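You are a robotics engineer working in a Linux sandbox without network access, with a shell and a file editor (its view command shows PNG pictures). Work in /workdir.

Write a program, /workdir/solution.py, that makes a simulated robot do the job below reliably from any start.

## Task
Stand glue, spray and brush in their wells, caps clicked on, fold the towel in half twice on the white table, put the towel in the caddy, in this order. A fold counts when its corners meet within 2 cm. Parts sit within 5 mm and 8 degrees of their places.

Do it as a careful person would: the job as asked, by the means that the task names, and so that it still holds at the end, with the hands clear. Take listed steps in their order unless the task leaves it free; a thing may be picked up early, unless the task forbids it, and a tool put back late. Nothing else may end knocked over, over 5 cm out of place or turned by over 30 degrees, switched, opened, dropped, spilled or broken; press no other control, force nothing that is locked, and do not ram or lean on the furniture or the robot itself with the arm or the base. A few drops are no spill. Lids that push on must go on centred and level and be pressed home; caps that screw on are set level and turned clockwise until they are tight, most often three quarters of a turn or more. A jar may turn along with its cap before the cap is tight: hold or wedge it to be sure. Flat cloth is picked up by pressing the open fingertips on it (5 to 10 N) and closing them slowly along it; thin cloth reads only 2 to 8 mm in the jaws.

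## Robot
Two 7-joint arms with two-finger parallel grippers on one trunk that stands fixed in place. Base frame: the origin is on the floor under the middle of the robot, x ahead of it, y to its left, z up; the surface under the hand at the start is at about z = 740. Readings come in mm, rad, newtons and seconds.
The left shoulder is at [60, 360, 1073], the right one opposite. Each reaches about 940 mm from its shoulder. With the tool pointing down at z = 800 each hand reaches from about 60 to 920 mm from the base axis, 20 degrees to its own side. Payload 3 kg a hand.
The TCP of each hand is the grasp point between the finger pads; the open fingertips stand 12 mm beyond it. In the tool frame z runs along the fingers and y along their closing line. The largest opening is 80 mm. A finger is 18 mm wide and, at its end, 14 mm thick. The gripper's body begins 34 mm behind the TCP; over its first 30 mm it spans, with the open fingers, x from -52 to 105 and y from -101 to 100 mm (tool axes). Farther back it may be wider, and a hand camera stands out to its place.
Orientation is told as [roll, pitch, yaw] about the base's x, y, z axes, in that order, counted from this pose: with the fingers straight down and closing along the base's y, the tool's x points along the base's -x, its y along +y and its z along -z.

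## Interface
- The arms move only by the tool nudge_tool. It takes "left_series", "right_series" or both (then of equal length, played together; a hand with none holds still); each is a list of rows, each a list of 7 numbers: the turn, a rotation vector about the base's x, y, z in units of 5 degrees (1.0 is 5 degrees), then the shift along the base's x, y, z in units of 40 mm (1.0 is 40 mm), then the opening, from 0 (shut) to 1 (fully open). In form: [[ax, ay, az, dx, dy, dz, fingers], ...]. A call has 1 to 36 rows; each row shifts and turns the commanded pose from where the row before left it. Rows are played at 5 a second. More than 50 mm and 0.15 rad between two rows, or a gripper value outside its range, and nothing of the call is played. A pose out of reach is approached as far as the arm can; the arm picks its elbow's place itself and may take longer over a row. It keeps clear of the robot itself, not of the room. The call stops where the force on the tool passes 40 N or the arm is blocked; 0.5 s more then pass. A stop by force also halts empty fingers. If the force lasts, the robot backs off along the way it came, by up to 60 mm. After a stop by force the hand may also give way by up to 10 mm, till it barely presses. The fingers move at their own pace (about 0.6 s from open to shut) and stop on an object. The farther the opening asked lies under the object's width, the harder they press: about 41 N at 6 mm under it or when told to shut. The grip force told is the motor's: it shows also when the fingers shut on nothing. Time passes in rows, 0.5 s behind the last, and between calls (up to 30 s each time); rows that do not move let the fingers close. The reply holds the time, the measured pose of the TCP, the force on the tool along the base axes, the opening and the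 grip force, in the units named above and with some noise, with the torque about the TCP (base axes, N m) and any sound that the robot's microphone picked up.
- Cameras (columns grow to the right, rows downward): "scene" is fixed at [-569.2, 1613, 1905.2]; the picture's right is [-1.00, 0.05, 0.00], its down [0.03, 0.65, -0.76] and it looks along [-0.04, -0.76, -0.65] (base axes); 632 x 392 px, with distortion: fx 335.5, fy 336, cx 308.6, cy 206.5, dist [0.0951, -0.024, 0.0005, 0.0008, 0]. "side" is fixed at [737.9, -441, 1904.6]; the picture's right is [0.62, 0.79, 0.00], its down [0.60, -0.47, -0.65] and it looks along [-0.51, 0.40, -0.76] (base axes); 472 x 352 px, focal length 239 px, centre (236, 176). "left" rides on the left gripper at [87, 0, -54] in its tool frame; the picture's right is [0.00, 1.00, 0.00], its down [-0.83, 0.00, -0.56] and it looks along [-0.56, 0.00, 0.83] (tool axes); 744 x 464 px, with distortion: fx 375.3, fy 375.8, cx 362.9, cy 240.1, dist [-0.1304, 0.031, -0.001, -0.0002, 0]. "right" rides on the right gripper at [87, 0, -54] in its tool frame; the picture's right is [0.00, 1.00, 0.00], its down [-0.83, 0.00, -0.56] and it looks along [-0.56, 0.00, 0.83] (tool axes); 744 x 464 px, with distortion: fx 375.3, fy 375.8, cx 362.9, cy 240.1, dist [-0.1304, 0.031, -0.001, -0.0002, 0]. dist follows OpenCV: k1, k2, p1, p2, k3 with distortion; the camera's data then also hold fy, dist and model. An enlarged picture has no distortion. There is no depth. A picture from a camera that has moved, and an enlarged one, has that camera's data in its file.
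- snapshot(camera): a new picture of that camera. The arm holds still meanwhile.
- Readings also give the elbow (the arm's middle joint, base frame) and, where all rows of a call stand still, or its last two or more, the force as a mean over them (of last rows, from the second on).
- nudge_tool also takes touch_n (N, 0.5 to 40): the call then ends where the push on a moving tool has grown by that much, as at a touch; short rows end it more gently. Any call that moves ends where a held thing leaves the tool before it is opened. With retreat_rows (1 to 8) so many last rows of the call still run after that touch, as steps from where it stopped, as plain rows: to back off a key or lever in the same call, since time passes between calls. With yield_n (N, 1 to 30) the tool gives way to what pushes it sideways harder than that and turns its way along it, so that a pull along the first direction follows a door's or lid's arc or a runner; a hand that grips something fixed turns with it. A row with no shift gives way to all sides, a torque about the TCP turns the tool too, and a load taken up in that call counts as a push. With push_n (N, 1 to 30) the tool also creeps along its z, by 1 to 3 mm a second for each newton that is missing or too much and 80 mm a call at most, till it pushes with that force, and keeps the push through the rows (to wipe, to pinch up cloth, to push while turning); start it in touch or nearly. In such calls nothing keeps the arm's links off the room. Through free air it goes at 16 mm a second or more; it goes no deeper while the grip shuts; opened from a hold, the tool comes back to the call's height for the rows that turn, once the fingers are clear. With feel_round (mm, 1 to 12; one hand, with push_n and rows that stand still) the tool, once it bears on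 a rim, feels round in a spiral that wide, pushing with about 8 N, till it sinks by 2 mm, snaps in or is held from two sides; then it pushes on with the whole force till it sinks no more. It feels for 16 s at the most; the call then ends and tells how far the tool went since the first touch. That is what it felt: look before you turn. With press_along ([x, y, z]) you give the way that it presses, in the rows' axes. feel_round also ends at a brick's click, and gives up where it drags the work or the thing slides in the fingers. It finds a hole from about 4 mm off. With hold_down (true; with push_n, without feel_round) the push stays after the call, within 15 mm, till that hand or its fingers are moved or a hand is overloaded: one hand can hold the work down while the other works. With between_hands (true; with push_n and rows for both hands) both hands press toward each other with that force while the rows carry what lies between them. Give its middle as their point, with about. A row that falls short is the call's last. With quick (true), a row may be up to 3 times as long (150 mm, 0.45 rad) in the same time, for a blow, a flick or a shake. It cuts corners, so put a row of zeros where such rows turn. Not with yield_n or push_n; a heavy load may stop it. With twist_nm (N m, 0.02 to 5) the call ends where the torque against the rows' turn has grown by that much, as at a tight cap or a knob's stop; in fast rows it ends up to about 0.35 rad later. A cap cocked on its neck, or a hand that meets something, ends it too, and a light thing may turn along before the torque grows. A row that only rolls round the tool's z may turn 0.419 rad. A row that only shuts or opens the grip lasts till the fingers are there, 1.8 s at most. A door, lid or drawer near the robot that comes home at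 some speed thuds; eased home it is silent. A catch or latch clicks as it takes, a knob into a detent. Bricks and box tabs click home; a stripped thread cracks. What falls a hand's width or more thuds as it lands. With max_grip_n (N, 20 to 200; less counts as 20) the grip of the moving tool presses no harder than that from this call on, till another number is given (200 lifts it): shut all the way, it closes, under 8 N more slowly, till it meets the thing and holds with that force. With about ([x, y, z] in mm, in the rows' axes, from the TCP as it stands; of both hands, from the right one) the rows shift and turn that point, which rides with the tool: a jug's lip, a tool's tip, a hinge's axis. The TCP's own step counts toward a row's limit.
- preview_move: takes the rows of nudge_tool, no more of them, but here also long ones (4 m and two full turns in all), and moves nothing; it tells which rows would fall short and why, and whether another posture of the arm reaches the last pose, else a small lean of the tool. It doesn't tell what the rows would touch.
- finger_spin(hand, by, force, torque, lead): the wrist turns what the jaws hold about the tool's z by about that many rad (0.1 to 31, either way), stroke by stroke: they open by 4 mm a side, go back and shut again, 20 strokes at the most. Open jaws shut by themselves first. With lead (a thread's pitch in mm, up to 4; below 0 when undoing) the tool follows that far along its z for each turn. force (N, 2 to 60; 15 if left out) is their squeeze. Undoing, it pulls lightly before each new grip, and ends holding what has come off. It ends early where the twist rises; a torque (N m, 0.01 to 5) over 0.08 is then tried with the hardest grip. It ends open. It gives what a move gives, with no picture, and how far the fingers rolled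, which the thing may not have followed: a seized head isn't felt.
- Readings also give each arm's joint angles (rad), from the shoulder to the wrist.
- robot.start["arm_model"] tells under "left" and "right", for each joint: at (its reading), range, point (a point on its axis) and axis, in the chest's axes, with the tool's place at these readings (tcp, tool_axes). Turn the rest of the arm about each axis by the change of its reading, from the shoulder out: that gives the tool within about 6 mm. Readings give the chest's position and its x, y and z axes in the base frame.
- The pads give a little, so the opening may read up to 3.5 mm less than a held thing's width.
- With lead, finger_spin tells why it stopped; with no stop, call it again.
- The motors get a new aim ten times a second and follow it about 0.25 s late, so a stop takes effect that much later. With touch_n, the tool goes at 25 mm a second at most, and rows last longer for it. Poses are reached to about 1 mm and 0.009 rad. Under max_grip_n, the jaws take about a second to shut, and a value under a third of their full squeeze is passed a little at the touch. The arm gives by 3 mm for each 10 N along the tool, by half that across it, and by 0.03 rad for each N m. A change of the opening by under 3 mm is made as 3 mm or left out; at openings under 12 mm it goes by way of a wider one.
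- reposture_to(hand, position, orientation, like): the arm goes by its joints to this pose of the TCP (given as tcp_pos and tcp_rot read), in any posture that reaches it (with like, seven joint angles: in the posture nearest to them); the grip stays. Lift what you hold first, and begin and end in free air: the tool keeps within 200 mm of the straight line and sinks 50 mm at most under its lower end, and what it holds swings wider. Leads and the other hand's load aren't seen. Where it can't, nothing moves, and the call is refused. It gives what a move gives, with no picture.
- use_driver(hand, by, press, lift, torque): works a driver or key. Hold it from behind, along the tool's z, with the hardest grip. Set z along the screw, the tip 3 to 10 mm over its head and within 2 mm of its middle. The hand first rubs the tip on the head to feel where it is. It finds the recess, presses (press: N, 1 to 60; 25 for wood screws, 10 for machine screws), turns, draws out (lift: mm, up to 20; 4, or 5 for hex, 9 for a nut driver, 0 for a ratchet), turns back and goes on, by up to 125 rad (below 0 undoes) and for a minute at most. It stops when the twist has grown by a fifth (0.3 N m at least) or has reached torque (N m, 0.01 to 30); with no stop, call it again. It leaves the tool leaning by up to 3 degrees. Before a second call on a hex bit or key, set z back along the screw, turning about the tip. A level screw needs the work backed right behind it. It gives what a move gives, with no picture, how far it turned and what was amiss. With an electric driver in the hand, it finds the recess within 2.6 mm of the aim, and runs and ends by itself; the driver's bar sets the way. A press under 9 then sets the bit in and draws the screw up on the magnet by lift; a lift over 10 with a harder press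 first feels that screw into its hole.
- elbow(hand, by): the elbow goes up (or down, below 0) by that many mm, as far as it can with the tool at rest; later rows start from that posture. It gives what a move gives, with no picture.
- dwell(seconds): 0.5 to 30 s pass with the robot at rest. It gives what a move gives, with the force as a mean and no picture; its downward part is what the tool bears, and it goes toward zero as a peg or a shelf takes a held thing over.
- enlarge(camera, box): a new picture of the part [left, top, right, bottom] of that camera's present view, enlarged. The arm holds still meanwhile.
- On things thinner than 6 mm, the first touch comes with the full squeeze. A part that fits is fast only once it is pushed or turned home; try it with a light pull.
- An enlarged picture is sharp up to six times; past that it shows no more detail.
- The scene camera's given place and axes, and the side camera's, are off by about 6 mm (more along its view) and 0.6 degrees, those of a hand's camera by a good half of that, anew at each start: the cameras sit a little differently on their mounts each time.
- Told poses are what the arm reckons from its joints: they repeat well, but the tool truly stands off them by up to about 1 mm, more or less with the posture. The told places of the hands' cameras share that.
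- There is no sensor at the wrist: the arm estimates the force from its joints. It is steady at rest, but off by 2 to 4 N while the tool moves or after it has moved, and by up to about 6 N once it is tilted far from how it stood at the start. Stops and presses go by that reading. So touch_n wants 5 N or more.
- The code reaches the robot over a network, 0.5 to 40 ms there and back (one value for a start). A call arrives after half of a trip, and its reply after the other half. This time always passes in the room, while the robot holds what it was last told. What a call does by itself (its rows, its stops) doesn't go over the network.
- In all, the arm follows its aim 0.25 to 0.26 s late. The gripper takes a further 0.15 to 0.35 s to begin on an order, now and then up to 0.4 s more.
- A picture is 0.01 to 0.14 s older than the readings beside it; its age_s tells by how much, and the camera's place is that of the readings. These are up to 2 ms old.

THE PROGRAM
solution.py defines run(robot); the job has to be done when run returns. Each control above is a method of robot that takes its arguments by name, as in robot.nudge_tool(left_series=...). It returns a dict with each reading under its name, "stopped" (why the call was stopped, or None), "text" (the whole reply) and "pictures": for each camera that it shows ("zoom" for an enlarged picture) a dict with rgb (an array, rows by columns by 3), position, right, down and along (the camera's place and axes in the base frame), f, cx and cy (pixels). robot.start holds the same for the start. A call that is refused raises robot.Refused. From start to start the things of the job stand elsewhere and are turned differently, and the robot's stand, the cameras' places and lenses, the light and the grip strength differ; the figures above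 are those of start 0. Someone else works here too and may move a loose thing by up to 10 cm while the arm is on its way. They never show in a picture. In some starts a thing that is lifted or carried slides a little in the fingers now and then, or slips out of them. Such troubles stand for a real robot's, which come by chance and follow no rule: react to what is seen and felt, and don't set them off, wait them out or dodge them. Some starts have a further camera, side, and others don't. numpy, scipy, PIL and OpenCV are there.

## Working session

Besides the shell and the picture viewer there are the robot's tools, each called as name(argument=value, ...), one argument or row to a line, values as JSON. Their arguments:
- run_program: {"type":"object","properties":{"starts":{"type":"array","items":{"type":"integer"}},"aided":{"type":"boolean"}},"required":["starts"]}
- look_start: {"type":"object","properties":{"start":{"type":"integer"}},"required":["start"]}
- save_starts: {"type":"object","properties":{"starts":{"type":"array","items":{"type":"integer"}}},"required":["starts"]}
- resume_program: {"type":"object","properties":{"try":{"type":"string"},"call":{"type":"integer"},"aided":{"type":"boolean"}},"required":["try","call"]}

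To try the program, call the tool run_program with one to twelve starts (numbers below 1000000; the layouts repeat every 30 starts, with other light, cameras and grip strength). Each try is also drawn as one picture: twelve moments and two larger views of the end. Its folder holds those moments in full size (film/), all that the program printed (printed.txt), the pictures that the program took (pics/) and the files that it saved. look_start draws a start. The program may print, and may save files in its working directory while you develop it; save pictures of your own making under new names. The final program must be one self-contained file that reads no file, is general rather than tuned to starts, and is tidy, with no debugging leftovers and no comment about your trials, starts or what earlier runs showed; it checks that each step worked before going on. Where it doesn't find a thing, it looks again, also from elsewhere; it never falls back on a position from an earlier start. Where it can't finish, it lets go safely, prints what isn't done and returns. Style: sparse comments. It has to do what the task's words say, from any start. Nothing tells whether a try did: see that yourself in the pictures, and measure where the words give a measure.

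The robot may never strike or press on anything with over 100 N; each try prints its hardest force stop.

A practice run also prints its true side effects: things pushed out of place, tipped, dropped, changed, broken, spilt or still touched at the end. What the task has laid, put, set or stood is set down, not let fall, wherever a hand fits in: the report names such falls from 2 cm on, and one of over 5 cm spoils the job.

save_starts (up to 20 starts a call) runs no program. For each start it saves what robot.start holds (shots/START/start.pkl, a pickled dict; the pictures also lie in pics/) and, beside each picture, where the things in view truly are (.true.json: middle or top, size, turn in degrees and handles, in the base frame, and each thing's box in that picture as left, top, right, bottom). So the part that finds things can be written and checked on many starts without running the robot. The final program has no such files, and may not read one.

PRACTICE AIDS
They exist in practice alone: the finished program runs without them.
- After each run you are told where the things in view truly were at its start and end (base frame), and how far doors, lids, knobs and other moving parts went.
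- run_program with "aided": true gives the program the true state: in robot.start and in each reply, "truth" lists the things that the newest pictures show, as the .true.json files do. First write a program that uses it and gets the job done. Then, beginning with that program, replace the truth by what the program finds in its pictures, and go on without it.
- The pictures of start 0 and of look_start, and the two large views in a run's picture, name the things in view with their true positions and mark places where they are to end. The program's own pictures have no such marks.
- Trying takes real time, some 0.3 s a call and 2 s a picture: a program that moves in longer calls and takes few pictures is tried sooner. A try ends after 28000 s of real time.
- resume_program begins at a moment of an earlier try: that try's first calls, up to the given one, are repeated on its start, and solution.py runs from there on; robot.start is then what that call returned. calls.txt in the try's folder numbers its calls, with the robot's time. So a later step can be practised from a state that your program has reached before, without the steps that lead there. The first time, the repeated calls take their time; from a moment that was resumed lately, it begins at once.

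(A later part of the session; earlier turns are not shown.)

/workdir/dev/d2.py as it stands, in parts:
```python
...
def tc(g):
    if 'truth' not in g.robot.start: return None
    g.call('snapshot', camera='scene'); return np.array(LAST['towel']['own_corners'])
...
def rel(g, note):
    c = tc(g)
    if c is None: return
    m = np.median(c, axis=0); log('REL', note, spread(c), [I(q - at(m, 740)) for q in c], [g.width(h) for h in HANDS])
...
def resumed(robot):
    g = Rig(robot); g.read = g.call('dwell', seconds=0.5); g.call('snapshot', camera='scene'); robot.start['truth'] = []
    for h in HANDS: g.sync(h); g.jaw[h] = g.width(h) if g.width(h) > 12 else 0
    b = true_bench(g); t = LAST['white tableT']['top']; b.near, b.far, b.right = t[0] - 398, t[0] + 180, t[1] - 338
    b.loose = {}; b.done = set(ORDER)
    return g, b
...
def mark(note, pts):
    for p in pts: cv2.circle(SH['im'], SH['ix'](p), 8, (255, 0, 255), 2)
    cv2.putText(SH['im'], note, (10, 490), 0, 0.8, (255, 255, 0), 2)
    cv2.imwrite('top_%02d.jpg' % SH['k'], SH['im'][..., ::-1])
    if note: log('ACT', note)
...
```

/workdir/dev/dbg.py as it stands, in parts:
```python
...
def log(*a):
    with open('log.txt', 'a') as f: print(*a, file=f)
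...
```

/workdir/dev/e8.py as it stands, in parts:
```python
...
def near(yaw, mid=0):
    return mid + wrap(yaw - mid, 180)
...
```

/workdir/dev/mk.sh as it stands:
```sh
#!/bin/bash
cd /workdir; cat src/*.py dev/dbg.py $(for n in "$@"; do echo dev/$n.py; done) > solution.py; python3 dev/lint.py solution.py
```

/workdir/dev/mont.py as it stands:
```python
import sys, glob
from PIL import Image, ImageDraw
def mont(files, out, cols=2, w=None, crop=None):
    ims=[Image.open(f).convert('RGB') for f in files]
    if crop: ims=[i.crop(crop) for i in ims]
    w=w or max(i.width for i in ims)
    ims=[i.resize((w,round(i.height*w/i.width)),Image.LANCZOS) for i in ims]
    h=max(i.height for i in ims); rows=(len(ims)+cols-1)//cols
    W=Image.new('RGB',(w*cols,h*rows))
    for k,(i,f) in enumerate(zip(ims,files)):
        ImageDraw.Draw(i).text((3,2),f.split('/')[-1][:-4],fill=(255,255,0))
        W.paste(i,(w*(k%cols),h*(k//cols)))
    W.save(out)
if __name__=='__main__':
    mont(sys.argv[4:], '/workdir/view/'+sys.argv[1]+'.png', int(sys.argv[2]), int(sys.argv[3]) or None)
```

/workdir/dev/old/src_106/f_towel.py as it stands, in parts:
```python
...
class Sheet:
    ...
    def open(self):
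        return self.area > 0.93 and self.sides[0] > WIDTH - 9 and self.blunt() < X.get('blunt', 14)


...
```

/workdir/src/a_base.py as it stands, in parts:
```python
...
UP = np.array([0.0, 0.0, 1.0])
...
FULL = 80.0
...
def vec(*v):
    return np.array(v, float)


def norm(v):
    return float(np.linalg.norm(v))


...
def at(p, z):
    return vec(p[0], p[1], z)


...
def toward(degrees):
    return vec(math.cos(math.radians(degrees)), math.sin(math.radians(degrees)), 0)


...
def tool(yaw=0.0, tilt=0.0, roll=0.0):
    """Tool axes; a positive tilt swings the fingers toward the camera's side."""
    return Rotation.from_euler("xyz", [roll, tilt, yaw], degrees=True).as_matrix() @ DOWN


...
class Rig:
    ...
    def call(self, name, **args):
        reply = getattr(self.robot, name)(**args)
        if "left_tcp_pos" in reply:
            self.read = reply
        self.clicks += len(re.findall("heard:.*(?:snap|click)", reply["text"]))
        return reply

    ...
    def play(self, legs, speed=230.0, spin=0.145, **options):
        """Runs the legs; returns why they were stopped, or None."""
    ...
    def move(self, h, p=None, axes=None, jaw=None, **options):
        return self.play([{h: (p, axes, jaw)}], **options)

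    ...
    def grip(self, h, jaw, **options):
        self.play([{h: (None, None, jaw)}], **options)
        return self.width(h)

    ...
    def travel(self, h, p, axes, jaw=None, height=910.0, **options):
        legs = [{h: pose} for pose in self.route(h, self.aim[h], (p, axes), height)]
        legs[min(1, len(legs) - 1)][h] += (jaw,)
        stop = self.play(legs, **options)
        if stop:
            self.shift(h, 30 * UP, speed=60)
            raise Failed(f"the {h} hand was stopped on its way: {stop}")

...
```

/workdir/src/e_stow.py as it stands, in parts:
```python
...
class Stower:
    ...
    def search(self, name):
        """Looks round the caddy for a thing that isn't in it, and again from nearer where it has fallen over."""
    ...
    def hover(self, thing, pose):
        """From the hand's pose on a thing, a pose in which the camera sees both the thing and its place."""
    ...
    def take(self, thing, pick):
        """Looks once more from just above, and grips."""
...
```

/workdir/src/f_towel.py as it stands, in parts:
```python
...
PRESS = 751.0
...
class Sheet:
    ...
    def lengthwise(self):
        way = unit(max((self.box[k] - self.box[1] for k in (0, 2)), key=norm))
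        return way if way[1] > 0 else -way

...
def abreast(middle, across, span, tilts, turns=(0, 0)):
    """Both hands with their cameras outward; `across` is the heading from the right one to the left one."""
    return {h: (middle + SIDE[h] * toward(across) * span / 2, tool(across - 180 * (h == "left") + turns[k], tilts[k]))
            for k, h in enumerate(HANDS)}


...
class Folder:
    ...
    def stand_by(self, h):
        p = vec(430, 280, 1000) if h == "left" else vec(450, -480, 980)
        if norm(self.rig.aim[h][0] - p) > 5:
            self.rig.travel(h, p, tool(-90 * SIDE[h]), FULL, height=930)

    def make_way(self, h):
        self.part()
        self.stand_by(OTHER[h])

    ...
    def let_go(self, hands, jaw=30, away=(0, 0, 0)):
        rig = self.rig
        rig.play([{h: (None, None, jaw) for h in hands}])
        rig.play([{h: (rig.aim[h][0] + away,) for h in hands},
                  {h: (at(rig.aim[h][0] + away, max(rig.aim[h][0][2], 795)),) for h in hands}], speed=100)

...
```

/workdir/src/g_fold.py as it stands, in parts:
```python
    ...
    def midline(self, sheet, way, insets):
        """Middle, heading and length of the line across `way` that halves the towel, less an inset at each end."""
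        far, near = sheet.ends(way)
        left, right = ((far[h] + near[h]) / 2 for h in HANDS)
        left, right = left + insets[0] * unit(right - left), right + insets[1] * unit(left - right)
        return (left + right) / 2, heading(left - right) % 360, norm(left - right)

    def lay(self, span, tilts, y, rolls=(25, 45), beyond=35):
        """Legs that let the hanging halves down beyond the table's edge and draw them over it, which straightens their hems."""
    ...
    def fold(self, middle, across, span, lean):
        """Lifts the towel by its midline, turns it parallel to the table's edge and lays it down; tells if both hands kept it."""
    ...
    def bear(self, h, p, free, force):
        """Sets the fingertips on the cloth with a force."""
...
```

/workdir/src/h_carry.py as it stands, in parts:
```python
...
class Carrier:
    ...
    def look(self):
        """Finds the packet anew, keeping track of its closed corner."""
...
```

View /workdir/view/a.png

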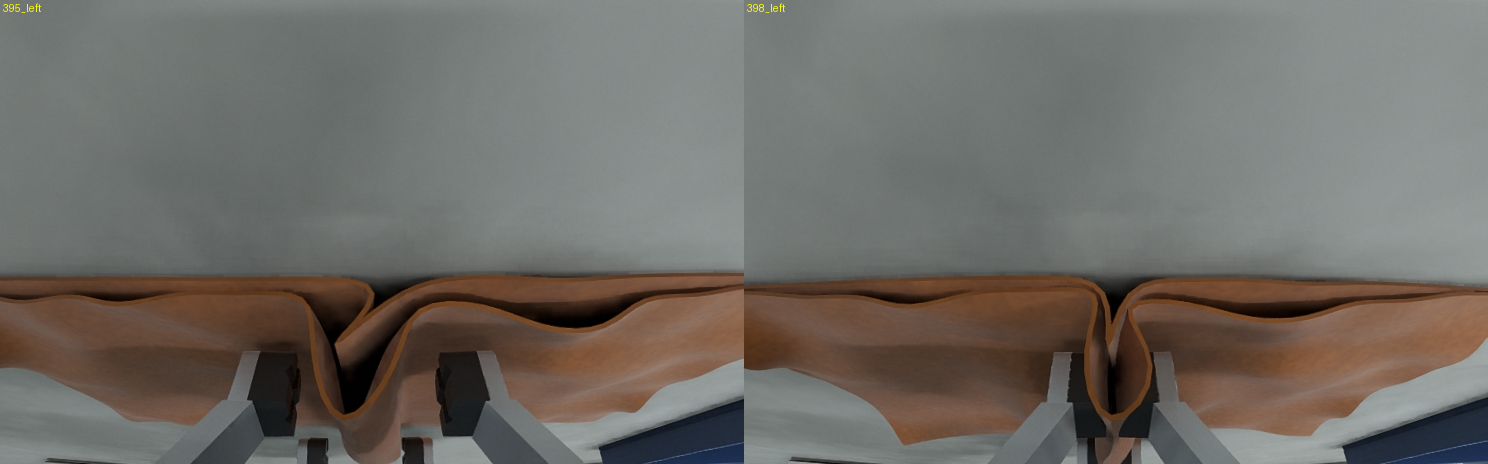

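```bash
cd /workdir; tail -3 runs/108_start22/calls.txt | cut -c1-100; cat > dev/e55.py <<'E'
def run(robot):
    g, b = resumed(robot); f = Folder(b); c = tc(g); C = at(c.mean(0), 0); f.make_way('left')
    for yaw, tilt, z, ins in ((-45, -17, 768, 0), (-45, -28, 790, 15), (-45, 0, 800, 0), (0, -25, 785, 10), (-90, -25, 785, 10), (-45, -35, 800, -40)):
        g.travel('left', at(C + ins * toward(yaw), z), tool(yaw, tilt), FULL, height=830); g.look('left')
    print(c)
E
bash dev/mk.sh d2 e55
```

```text
365 477.6 s nudge_tool
366 478.6 s dwell
367 478.7 s snapshot
NO ATTR held setter 954
```

resume_program(
  try="108_start22",
  call=367,
  aided=true,
)

```text
start 22: the program ran to its end; ended at 505 s after 22 calls; force stops 0; side effects: none; picture: runs/109_start22/film.png
truly, at the start (base frame, mm): glue stick middle [559.0, 316.0, 786.0], turned 84.0 degrees; bed spray middle [546.0, 195.0, 792.0], turned 84.0 degrees; nozzle brush middle [669.0, 242.0, 752.0], turned 174.0 degrees; glue cap middle [606.0, 189.0, 757.0], turned 84.0 degrees; spray cap middle [618.0, 310.0, 760.0], turned 84.0 degrees; towel middle [452.0, -137.0, 764.0], its own corners [[407.0, -148.0, 746.0], [473.0, -219.0, 754.0], [385.0, -176.0, 741.0], [451.0, -22.0, 741.0]], 18% lying open; white table top [646.0, -183.0, 740.0], turned -90.0 degrees; caddy top [607.0, 249.0, 744.0], turned 84.0 degrees; winder leaflet middle [935.0, -293.0, 873.0], turned -90.0 degrees; caddy middle [577.0, 252.0, 756.0], turned 84.0 degrees; fan carrier middle [636.0, 639.0, 764.0], turned 0.0 degrees; box leaflet middle [935.0, 157.0, 873.0], turned -90.0 degrees
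truly, at the end (base frame, mm): glue stick middle [457.0, 195.0, 786.0], turned 83.0 degrees; bed spray middle [465.0, 264.0, 792.0], turned 84.0 degrees; nozzle brush middle [473.0, 333.0, 795.0], turned -20.0 degrees; glue cap middle [457.0, 195.0, 822.0], turned 85.0 degrees; spray cap middle [465.0, 264.0, 830.0], turned 84.0 degrees; towel middle [501.0, -17.0, 745.0], its own corners [[429.0, 54.0, 753.0], [409.0, 42.0, 741.0], [415.0, 44.0, 741.0], [433.0, 50.0, 741.0]], 27% lying open; white table top [646.0, -183.0, 740.0], turned -90.0 degrees; caddy top [607.0, 249.0, 744.0], turned 84.0 degrees; caddy middle [577.0, 252.0, 756.0], turned 84.0 degrees; folded teal t-shirt middle [461.0, -641.0, 771.0], turned -89.0 degrees; folded teal t-shirt middle [469.0, -637.0, 750.0], turned -91.0 degrees; teal t-shirt middle [750.0, -652.0, 775.0], its own corners (two of the hem, then the upper outer ends) [[774.0, -712.0, 741.0], [727.0, -662.0, 741.0], [760.0, -545.0, 741.0], [789.0, -628.0, 741.0]], the middle of its top edge [772.0, -636.0, 816.0], 17% lying open
[[429.  54. 753.]
 [409.  42. 741.]
 [415.  44. 741.]
 [433.  50. 741.]]
```

```bash
cd /workdir; python3 dev/mont.py a 2 744 $(ls runs/109_start22/pics/*_left.png | tail -6)
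```

```text
(no output)
```

View /workdir/view/a.png

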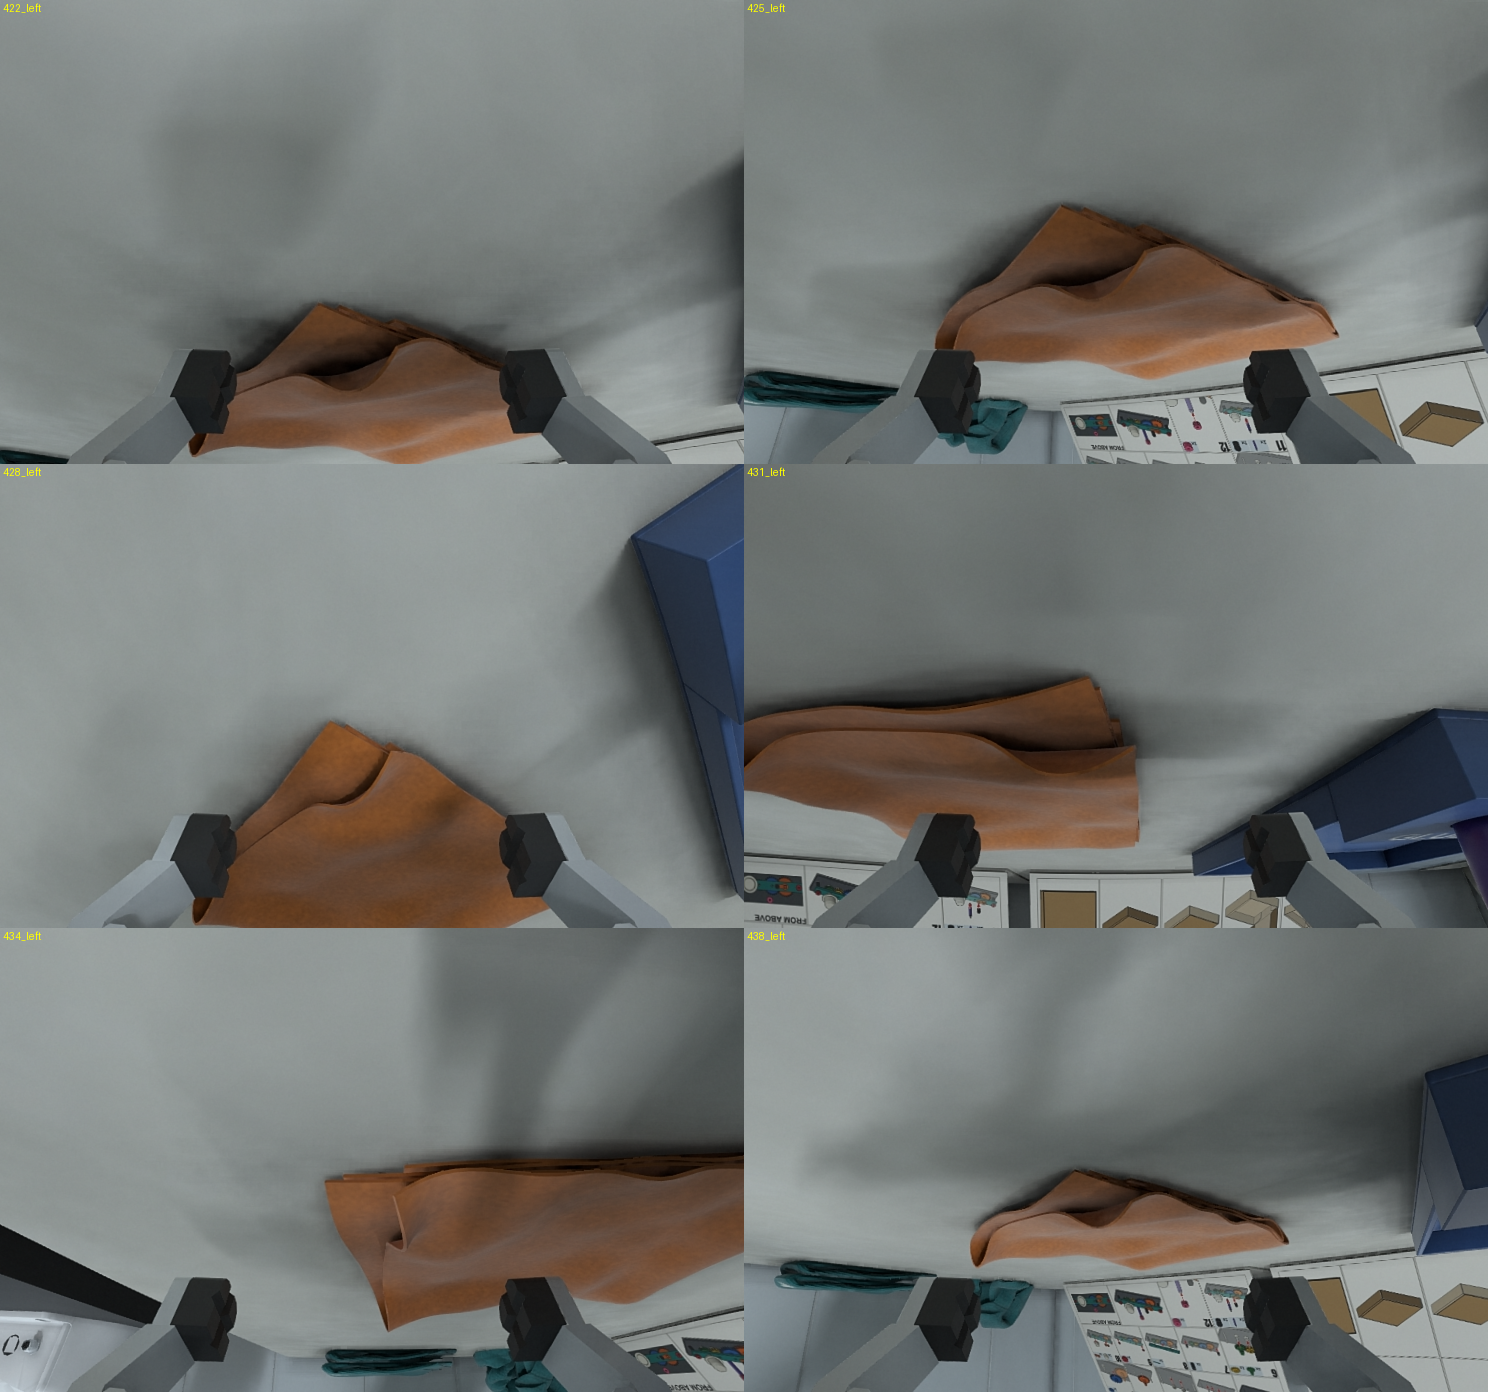

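```bash
cd /workdir; cat > dev/e56.py <<'E'
def run(robot):
    g, b = resumed(robot); f = Folder(b); f.place = at(np.mean(tc(g), 0), 0) + (80, 0, 0); rig = g; h = 'right'
    sheet = f.look(420)
    middle, across, span = f.midline(sheet, sheet.lengthwise(), (0, 0))
    one = lambda p, across=across: {h: abreast(p, across, 0, (0, 0))[h]}
    c = tc(rig)
    f.bear(h, *f.hover(one(at(middle, PRESS + 1)), 44)[h], 12)
    rig.grip(h, 0, max_grip_n=20); take(rig, c, 'shut')
    rig.play([one(at(middle, 775))], speed=60); take(rig, c, 'up')
    rig.play([one(at(middle, 830))], speed=60); take(rig, c, 'up2')
    rig.play([one(at(middle, 930))], speed=100); rel(rig, 'hang')
    rig.play([one(vec(480, -100, 930), a) for a in np.linspace(across, 90, 4)], speed=130, spin=0.11); rel(rig, 'hang')
    rig.travel('left', vec(480, 130, 880), tool(-90, -25), FULL); rig.look('left'); f.stand_by('left')
    rig.play([{h: leg[h]} for leg in f.lay(0, (0, 0), -100)], speed=130, spin=0.11); rel(rig, 'laid')
    f.let_go([h], 30, (10, 0, 0)); rel(rig, 'PACKET'); f.place = vec(480, -100, 0)
    f.look(420)
    print(''.join(l for l in open('log.txt') if l.startswith(('TAKE', 'REL', 'SHEET'))))
E
bash dev/mk.sh d2 e56
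```

```text
NO ATTR held setter 954
```

resume_program(
  try="093_start22",
  call=331,
  aided=true,
)

```text
start 22: the program ran to its end; ended at 471 s after 33 calls; force stops 0; side effects: none; picture: runs/110_start22/film.png
truly, at the start (base frame, mm): glue stick middle [559.0, 316.0, 786.0], turned 84.0 degrees; bed spray middle [546.0, 195.0, 792.0], turned 84.0 degrees; nozzle brush middle [669.0, 242.0, 752.0], turned 174.0 degrees; glue cap middle [606.0, 189.0, 757.0], turned 84.0 degrees; spray cap middle [618.0, 310.0, 760.0], turned 84.0 degrees; towel middle [452.0, -137.0, 764.0], its own corners [[407.0, -148.0, 746.0], [473.0, -219.0, 754.0], [385.0, -176.0, 741.0], [451.0, -22.0, 741.0]], 18% lying open; white table top [646.0, -183.0, 740.0], turned -90.0 degrees; caddy top [607.0, 249.0, 744.0], turned 84.0 degrees; winder leaflet middle [935.0, -293.0, 873.0], turned -90.0 degrees; caddy middle [577.0, 252.0, 756.0], turned 84.0 degrees; fan carrier middle [636.0, 639.0, 764.0], turned 0.0 degrees; box leaflet middle [935.0, 157.0, 873.0], turned -90.0 degrees
truly, at the end (base frame, mm): glue stick middle [457.0, 195.0, 786.0], turned 83.0 degrees; bed spray middle [465.0, 264.0, 792.0], turned 84.0 degrees; nozzle brush middle [473.0, 333.0, 795.0], turned -20.0 degrees; glue cap middle [457.0, 195.0, 822.0], turned 85.0 degrees; spray cap middle [465.0, 264.0, 830.0], turned 84.0 degrees; towel middle [446.0, -112.0, 747.0], its own corners [[408.0, -23.0, 743.0], [321.0, -178.0, 742.0], [305.0, -162.0, 744.0], [406.0, -42.0, 741.0]], 34% lying open; white table top [646.0, -183.0, 740.0], turned -90.0 degrees; caddy top [607.0, 249.0, 744.0], turned 84.0 degrees; caddy middle [577.0, 252.0, 756.0], turned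 84.0 degrees
SHEET 1 area 0.50 [161. 317.] [486. -90.] [8. 4. 3. 5.]
TAKE shut [[1, 21, 12], [1, 11, 1], [3, 16, 3], [2, 8, 1]] [79.8, 2.3] [-1, 12]
TAKE up [[1, 18, 12], [1, 8, 1], [3, 16, 3], [3, 8, 1]] [79.8, 2.3] [-1, -1]
TAKE up2 [[-9, 50, 10], [5, 11, 1], [-1, 48, 3], [9, 11, 1]] [79.8, 2.3] [-1, -2]
REL hang spread 185 / 185 [[-30, -9, 36], [24, -87, 1], [24, 98, 1], [-24, 9, 32]] [79.8, 2.3]
REL hang spread 171 / 171 [[-10, 12, 41], [-40, -126, 1], [80, -4, 1], [10, 4, 33]] [79.8, 2.3]
REL laid spread 177 / 177 [[46, 78, 4], [-42, -76, 2], [-58, -60, 4], [42, 60, 1]] [79.8, 2.3]
REL PACKET spread 178 / 178 [[44, 79, 3], [-42, -76, 2], [-58, -60, 4], [42, 60, 1]] [79.8, 30.0]
SHEET 2 area 0.33 [162. 286.] [ 443. -111.] [58. 63. 53. 79.]
```

```bash
cd /workdir; python3 dev/mont.py a 2 600 $(ls runs/110_start22/pics/*_left.png | tail -1) runs/110_start22/top_02.jpg
```

```text
(no output)
```

View /workdir/view/a.png

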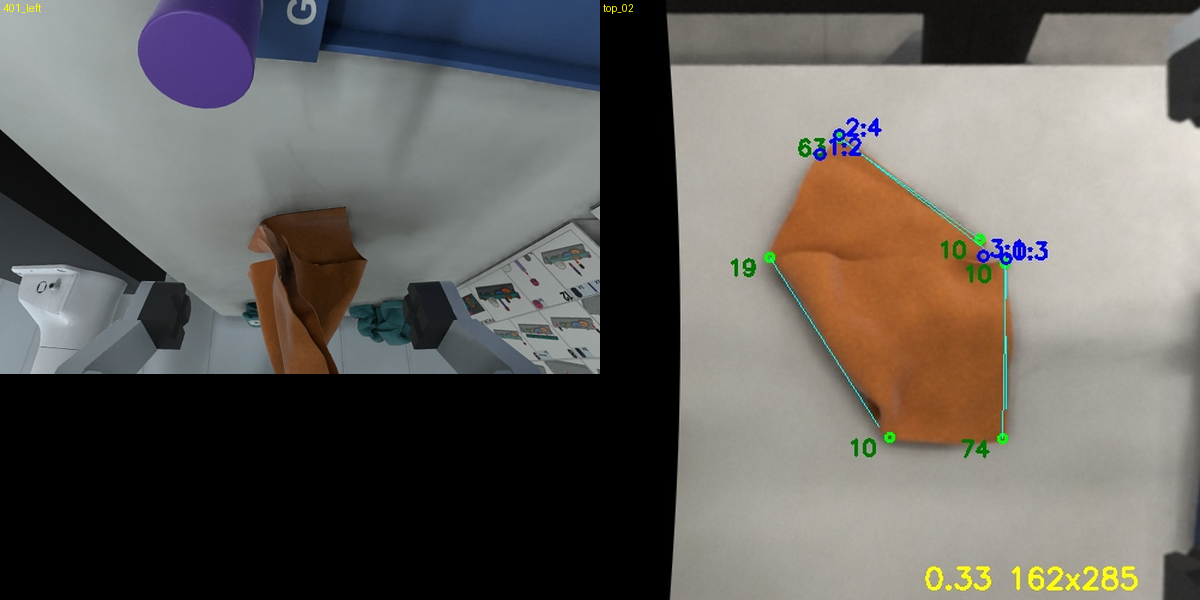

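```bash
cd /workdir; cat > dev/e57.py <<'E'
def pulled_fold(self, sheet, lift=60, insets=(42, 12), jaw=50, z=758, lean=(-19, -19)):
    rig = self.rig
    middle, across, span = self.midline(sheet, sheet.lengthwise(), insets)
    poses = abreast(at(middle, PRESS + 3), across, span, lean)
    mark('fold2', [p for p, _ in poses.values()]); c = tc(rig)
    marks = self.hover(poses, 44)
    rig.play([{'left': (rig.aim['left'][0] + 20 * UP, None, jaw)}])
    self.bear("right", *marks["right"], 11)
    rig.grip("right", 0, max_grip_n=20)
    p = rig.aim['right'][0]; u = toward(across); reach = span + insets[0]
    rig.play([{'right': (p + k * UP + u * (reach - math.sqrt(reach ** 2 - k * k)),)} for k in np.linspace(0, lift, 4)[1:]], speed=50)
    take(rig, c, 'cone'); rig.call('snapshot', camera='left')
    rig.move('left', at(marks['left'][0], z), speed=40)
    take(rig, c, 'down'); rig.call('snapshot', camera='left')
    rig.grip('left', 0, max_grip_n=20)
    take(rig, c, 'shut'); rig.call('snapshot', camera='left')
    rig.play([abreast(at(middle, 754 + lift), across, span, lean)], speed=60)
    take(rig, c, 'up'); rig.call('snapshot', camera='left')
    kept = self.fold(middle, across, span, lean)
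    rel(rig, 'PACKET')
    return kept
def run(robot):
    g, b = resumed(robot); f = Folder(b); f.place = at(np.mean(tc(g), 0), 0) + (80, 0, 0)
    sheet = f.look(420)
    pulled_fold(f, sheet)
    f.look(420)
    print(''.join(l for l in open('log.txt') if l.startswith(('TAKE', 'REL', 'SHEET'))))
E
bash dev/mk.sh d2 e57
```

```text
NO ATTR held setter 954
```

resume_program(
  try="093_start22",
  call=331,
  aided=true,
)

```text
start 22: the program ran to its end; ended at 478 s after 37 calls; force stops 0; side effects: none; picture: runs/111_start22/film.png
truly, at the start (base frame, mm): glue stick middle [559.0, 316.0, 786.0], turned 84.0 degrees; bed spray middle [546.0, 195.0, 792.0], turned 84.0 degrees; nozzle brush middle [669.0, 242.0, 752.0], turned 174.0 degrees; glue cap middle [606.0, 189.0, 757.0], turned 84.0 degrees; spray cap middle [618.0, 310.0, 760.0], turned 84.0 degrees; towel middle [452.0, -137.0, 764.0], its own corners [[407.0, -148.0, 746.0], [473.0, -219.0, 754.0], [385.0, -176.0, 741.0], [451.0, -22.0, 741.0]], 18% lying open; white table top [646.0, -183.0, 740.0], turned -90.0 degrees; caddy top [607.0, 249.0, 744.0], turned 84.0 degrees; winder leaflet middle [935.0, -293.0, 873.0], turned -90.0 degrees; caddy middle [577.0, 252.0, 756.0], turned 84.0 degrees; fan carrier middle [636.0, 639.0, 764.0], turned 0.0 degrees; box leaflet middle [935.0, 157.0, 873.0], turned -90.0 degrees
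truly, at the end (base frame, mm): glue stick middle [457.0, 195.0, 786.0], turned 83.0 degrees; bed spray middle [465.0, 264.0, 792.0], turned 84.0 degrees; nozzle brush middle [473.0, 333.0, 795.0], turned -20.0 degrees; glue cap middle [457.0, 195.0, 822.0], turned 85.0 degrees; spray cap middle [465.0, 264.0, 830.0], turned 84.0 degrees; towel middle [508.0, -17.0, 748.0], its own corners [[460.0, 71.0, 747.0], [441.0, 53.0, 742.0], [449.0, 71.0, 741.0], [473.0, 7.0, 744.0]], 25% lying open; white table top [646.0, -183.0, 740.0], turned -90.0 degrees; caddy top [607.0, 249.0, 744.0], turned 84.0 degrees; caddy middle [577.0, 252.0, 756.0], turned 84.0 degrees
SHEET 1 area 0.50 [160. 318.] [486. -90.] [8. 3. 3. 6.]
TAKE cone [[23, 15, 9], [22, 15, 1], [27, 13, 3], [28, 13, 1]] [49.8, 4.6] [-2, -1]
TAKE down [[22, 21, 9], [22, 19, 1], [26, 17, 3], [27, 16, 1]] [49.8, 4.6] [-1, -1]
TAKE shut [[11, 49, 10], [13, 45, 1], [15, 50, 3], [17, 46, 1]] [3.4, 4.6] [1, -1]
TAKE up [[-4, 77, 3], [-1, 76, 1], [12, 73, 3], [13, 69, 1]] [3.4, 4.6] [-4, 3]
REL hang spread 35 / 38 [[-10, 5, 68], [-14, -16, 53], [10, 8, 51], [18, -5, 69]] [3.4, 4.6]
REL laid spread 64 / 64 [[6, 10, 7], [-13, -8, 3], [-6, 8, 1], [14, -52, 4]] [3.4, 4.6]
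REL PACKET spread 68 / 68 [[6, 9, 7], [-14, -9, 2], [-6, 9, 1], [18, -55, 4]] [29.6, 30.4]
SHEET 2 area 0.24 [156. 163.] [509. -20.] [ 9.  7.  8. 11.]
```

```bash
cd /workdir; python3 dev/mont.py a 2 600 $(ls runs/111_start22/pics/*_left.png | tail -4)
```

```text
(no output)
```

View /workdir/view/a.png

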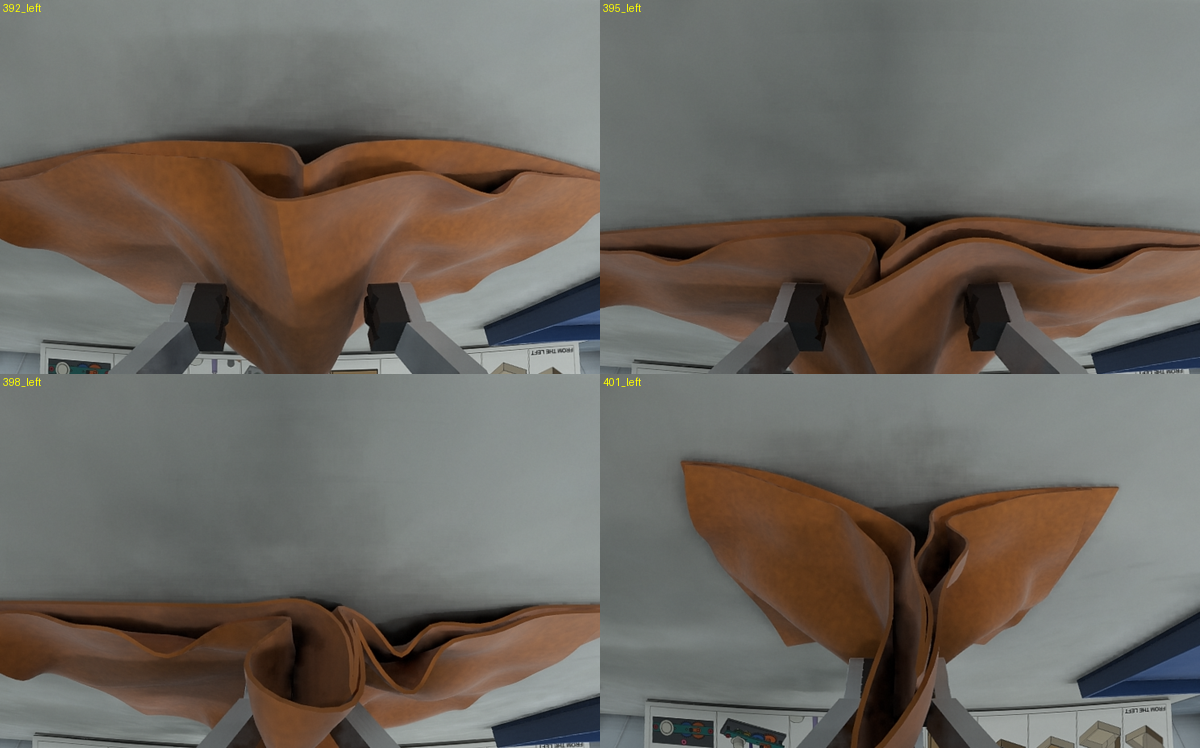

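```bash
cd /workdir; cat > dev/an107.py <<'E'
import re,glob,sys,numpy as np
for f in sorted(sum((glob.glob('/workdir/runs/%s_*/log.txt'%r) for r in sys.argv[1:]),[])):
    L=open(f).read().split('\n'); own=None
    for l in L:
        if l.startswith('   own'): own=np.array(eval(re.search(r'own (\[\[.*?\]\])',l)[1]),float)
        if l.startswith('SHEET'): sh=l
        if l.startswith('ACT fold1'):
            o=np.argsort(own[:,0]); near=own[o[:2]]; far=own[o[2:]]; near=near[np.argsort(-near[:,1])]; far=far[np.argsort(-far[:,1])]
            u=(near[0]-near[1]+far[0]-far[1])[:2]; u/=np.linalg.norm(u)
            print(f.split('/')[-2],'shear L,R',((near-far)[:,:2]@u).round(),'near z',near[:,2]-740,'far z',far[:,2]-740,end=' ')
        if l.startswith('STRIP top'): print(l[16:],end=' ')
        if l.startswith('FOLDED 1'): print(l.split('True')[-1],end=' ')
        if l.startswith('REL PACKET'): print(l[11:26])
E
python3 dev/an107.py 107 093 08[0-9] 09[0-2]; grep -h "^NIP" runs/107_start3[0346]/log.txt | tail -30 | tr '\n' ';'
```

```text
088_start16 shear L,R [9. 6.] near z [ 3. 15.] far z [ 1. 10.]  [[-14, 22, -2], [-27, 5, 27]] 088_start17 shear L,R [-3. -6.] near z [1. 1.] far z [ 7. 10.]  [[-3, -4, 0], [-27, -17, 14]] 088_start21 shear L,R [ 8. -5.] near z [1. 1.] far z [14.  1.]  [[-5, 0, 2], [-7, -3, 1]] 088_start22 shear L,R [-8. -3.] near z [1. 4.] far z [10. 11.]  [[-35, -8, 0], [-30, 1, 13]] 088_start25 shear L,R [ 5. -2.] near z [4. 1.] far z [ 4. 12.]  [[-1, 2, 4], [-36, 4, 0]] 088_start7 shear L,R [7. 1.] near z [5. 2.] far z [9. 1.]  [[-34, -1, 6], [-7, -15, 7]] 093_start22 shear L,R [-8. -3.] near z [1. 4.] far z [10. 11.]  [[1, -9, 2], [3, 1, 9]] spread 98 / 98 
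107_start30 shear L,R [ -1. -10.] near z [1. 1.] far z [2. 1.]  [[3, -5, 4], [-2, -2, 5]]  [159. 319.] 0.503 [6. 5. 3. 2.] spread 11 / 13 
107_start31 shear L,R [11.  5.] near z [5. 1.] far z [17.  7.]  [[0, -4, 6], [1, -1, 1]]  [160. 318.] 0.503 [7. 3. 4. 6.] spread 7 / 11 [
107_start33 shear L,R [13. -4.] near z [2. 1.] far z [17.  9.]  [[0, 3, 5], [0, -2, 2]]  [158. 319.] 0.502 [3. 6. 3. 3.] spread 14 / 14 
107_start34 shear L,R [-11. -10.] near z [21.  3.] far z [13.  6.]  [[12, -15, 22], [-1, -2, 4]]  [158. 320.] 0.502 [7. 4. 5. 2.] spread 6 / 10 [
107_start36 shear L,R [-13. -19.] near z [12.  1.] far z [ 5. 16.]  [[1, -9, 9], [3, -8, 2]]  [160. 323.] 0.502 [9. 9. 2. 6.] spread 29 / 29 
107_start38 shear L,R [18. 20.] near z [ 3. 17.] far z [5. 5.]  [[1, 4, 4], [17, 11, 14]]  [160. 319.] 0.5 [5. 2. 5. 5.] spread 33 / 34 
107_start39 shear L,R [ 6. 12.] near z [11.  7.] far z [1. 1.]  [[1, 0, 9], [8, 12, 6]]  [159. 317.] 0.498 [4. 5. 2. 3.] spread 18 / 18 
107_start40 shear L,R [-8. -3.] near z [1. 1.] far z [ 8. 12.]  [[1, -9, 3], [2, 1, 2]]  [159. 319.] 0.502 [5. 4. 4. 5.] spread 14 / 14 
107_start41 shear L,R [ -5. -16.] near z [21.  1.] far z [7. 7.]  [[10, -8, 21], [2, -6, 1]]  [160. 320.] 0.503 [7. 9. 6. 3.] spread 23 / 24 
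NIP {'l': 9.1, 'r': 8.7} [(2.8, 22.9), (2.4, 23.1)];NIP {'l': 5.2, 'r': 7.7} [(2.1, 23.2), (3.1, 22.7)];NIP {'l': 3.9, 'r': 7.5} [(2.4, 22.9), (10.5, 23.1)];NIP {'l': 3.8, 'r': 8.0} [(2.4, 23.2), (2.4, 23.0)];NIP {'r': 5.2} [(3.1, 28.3)];NIP {'l': 5.5, 'r': 5.9} [(3.1, 28.0), (2.4, 28.5)];NIP {'l': 4.8, 'r': 4.6} [(2.7, 13.2), (2.4, 27.9)];NIP {'l': 3.7, 'r': 6.0} [(2.4, 27.9), (2.4, 28.1)];NIP {'l': 4.9, 'r': 6.3} [(2.3, 21.0), (0.0, 15.3)];NIP {'l': 4.8, 'r': 5.5} [(2.6, 21.5), (7.5, 20.9)];NIP {'r': 6.1} [(2.9, 21.2)];NIP {'l': 6.7, 'r': 8.2} [(2.6, 21.1), (3.4, 20.5)];NIP {'l': 4.7, 'r': 10.6} [(2.9, 6.1), (2.6, 20.6)];NIP {'l': 6.6, 'r': 3.8} [(3.1, 4.8), (2.1, 21.3)];NIP {'l': 3.3, 'r': 5.8} [(1.8, 20.9), (2.6, 21.0)];NIP {'l': 4.4, 'r': 7.4} [(3.1, 4.1), (2.6, 20.7)];NIP {'l': 10.1, 'r': 5.5} [(4.3, 4.0), (2.2, 4.2)];NIP {'r': 9.8} [(0.0, 26.9)];NIP {'r': 9.0} [(1.8, 34.0)];NIP {'l': 5.6, 'r': 5.5} [(3.2, 33.9), (2.5, 33.9)];NIP {'l': 5.6, 'r': 5.5} [(4.0, 8.0), (2.9, 6.3)];NIP {'l': 4.7, 'r': 6.0} [(2.5, 34.3), (2.9, 5.2)];NIP {'l': 5.9, 'r': 6.5} [(2.5, 34.3), (2.5, 34.2)];NIP {'l': 3.9, 'r': 7.8} [(2.5, 33.6), (2.5, 34.0)];
```

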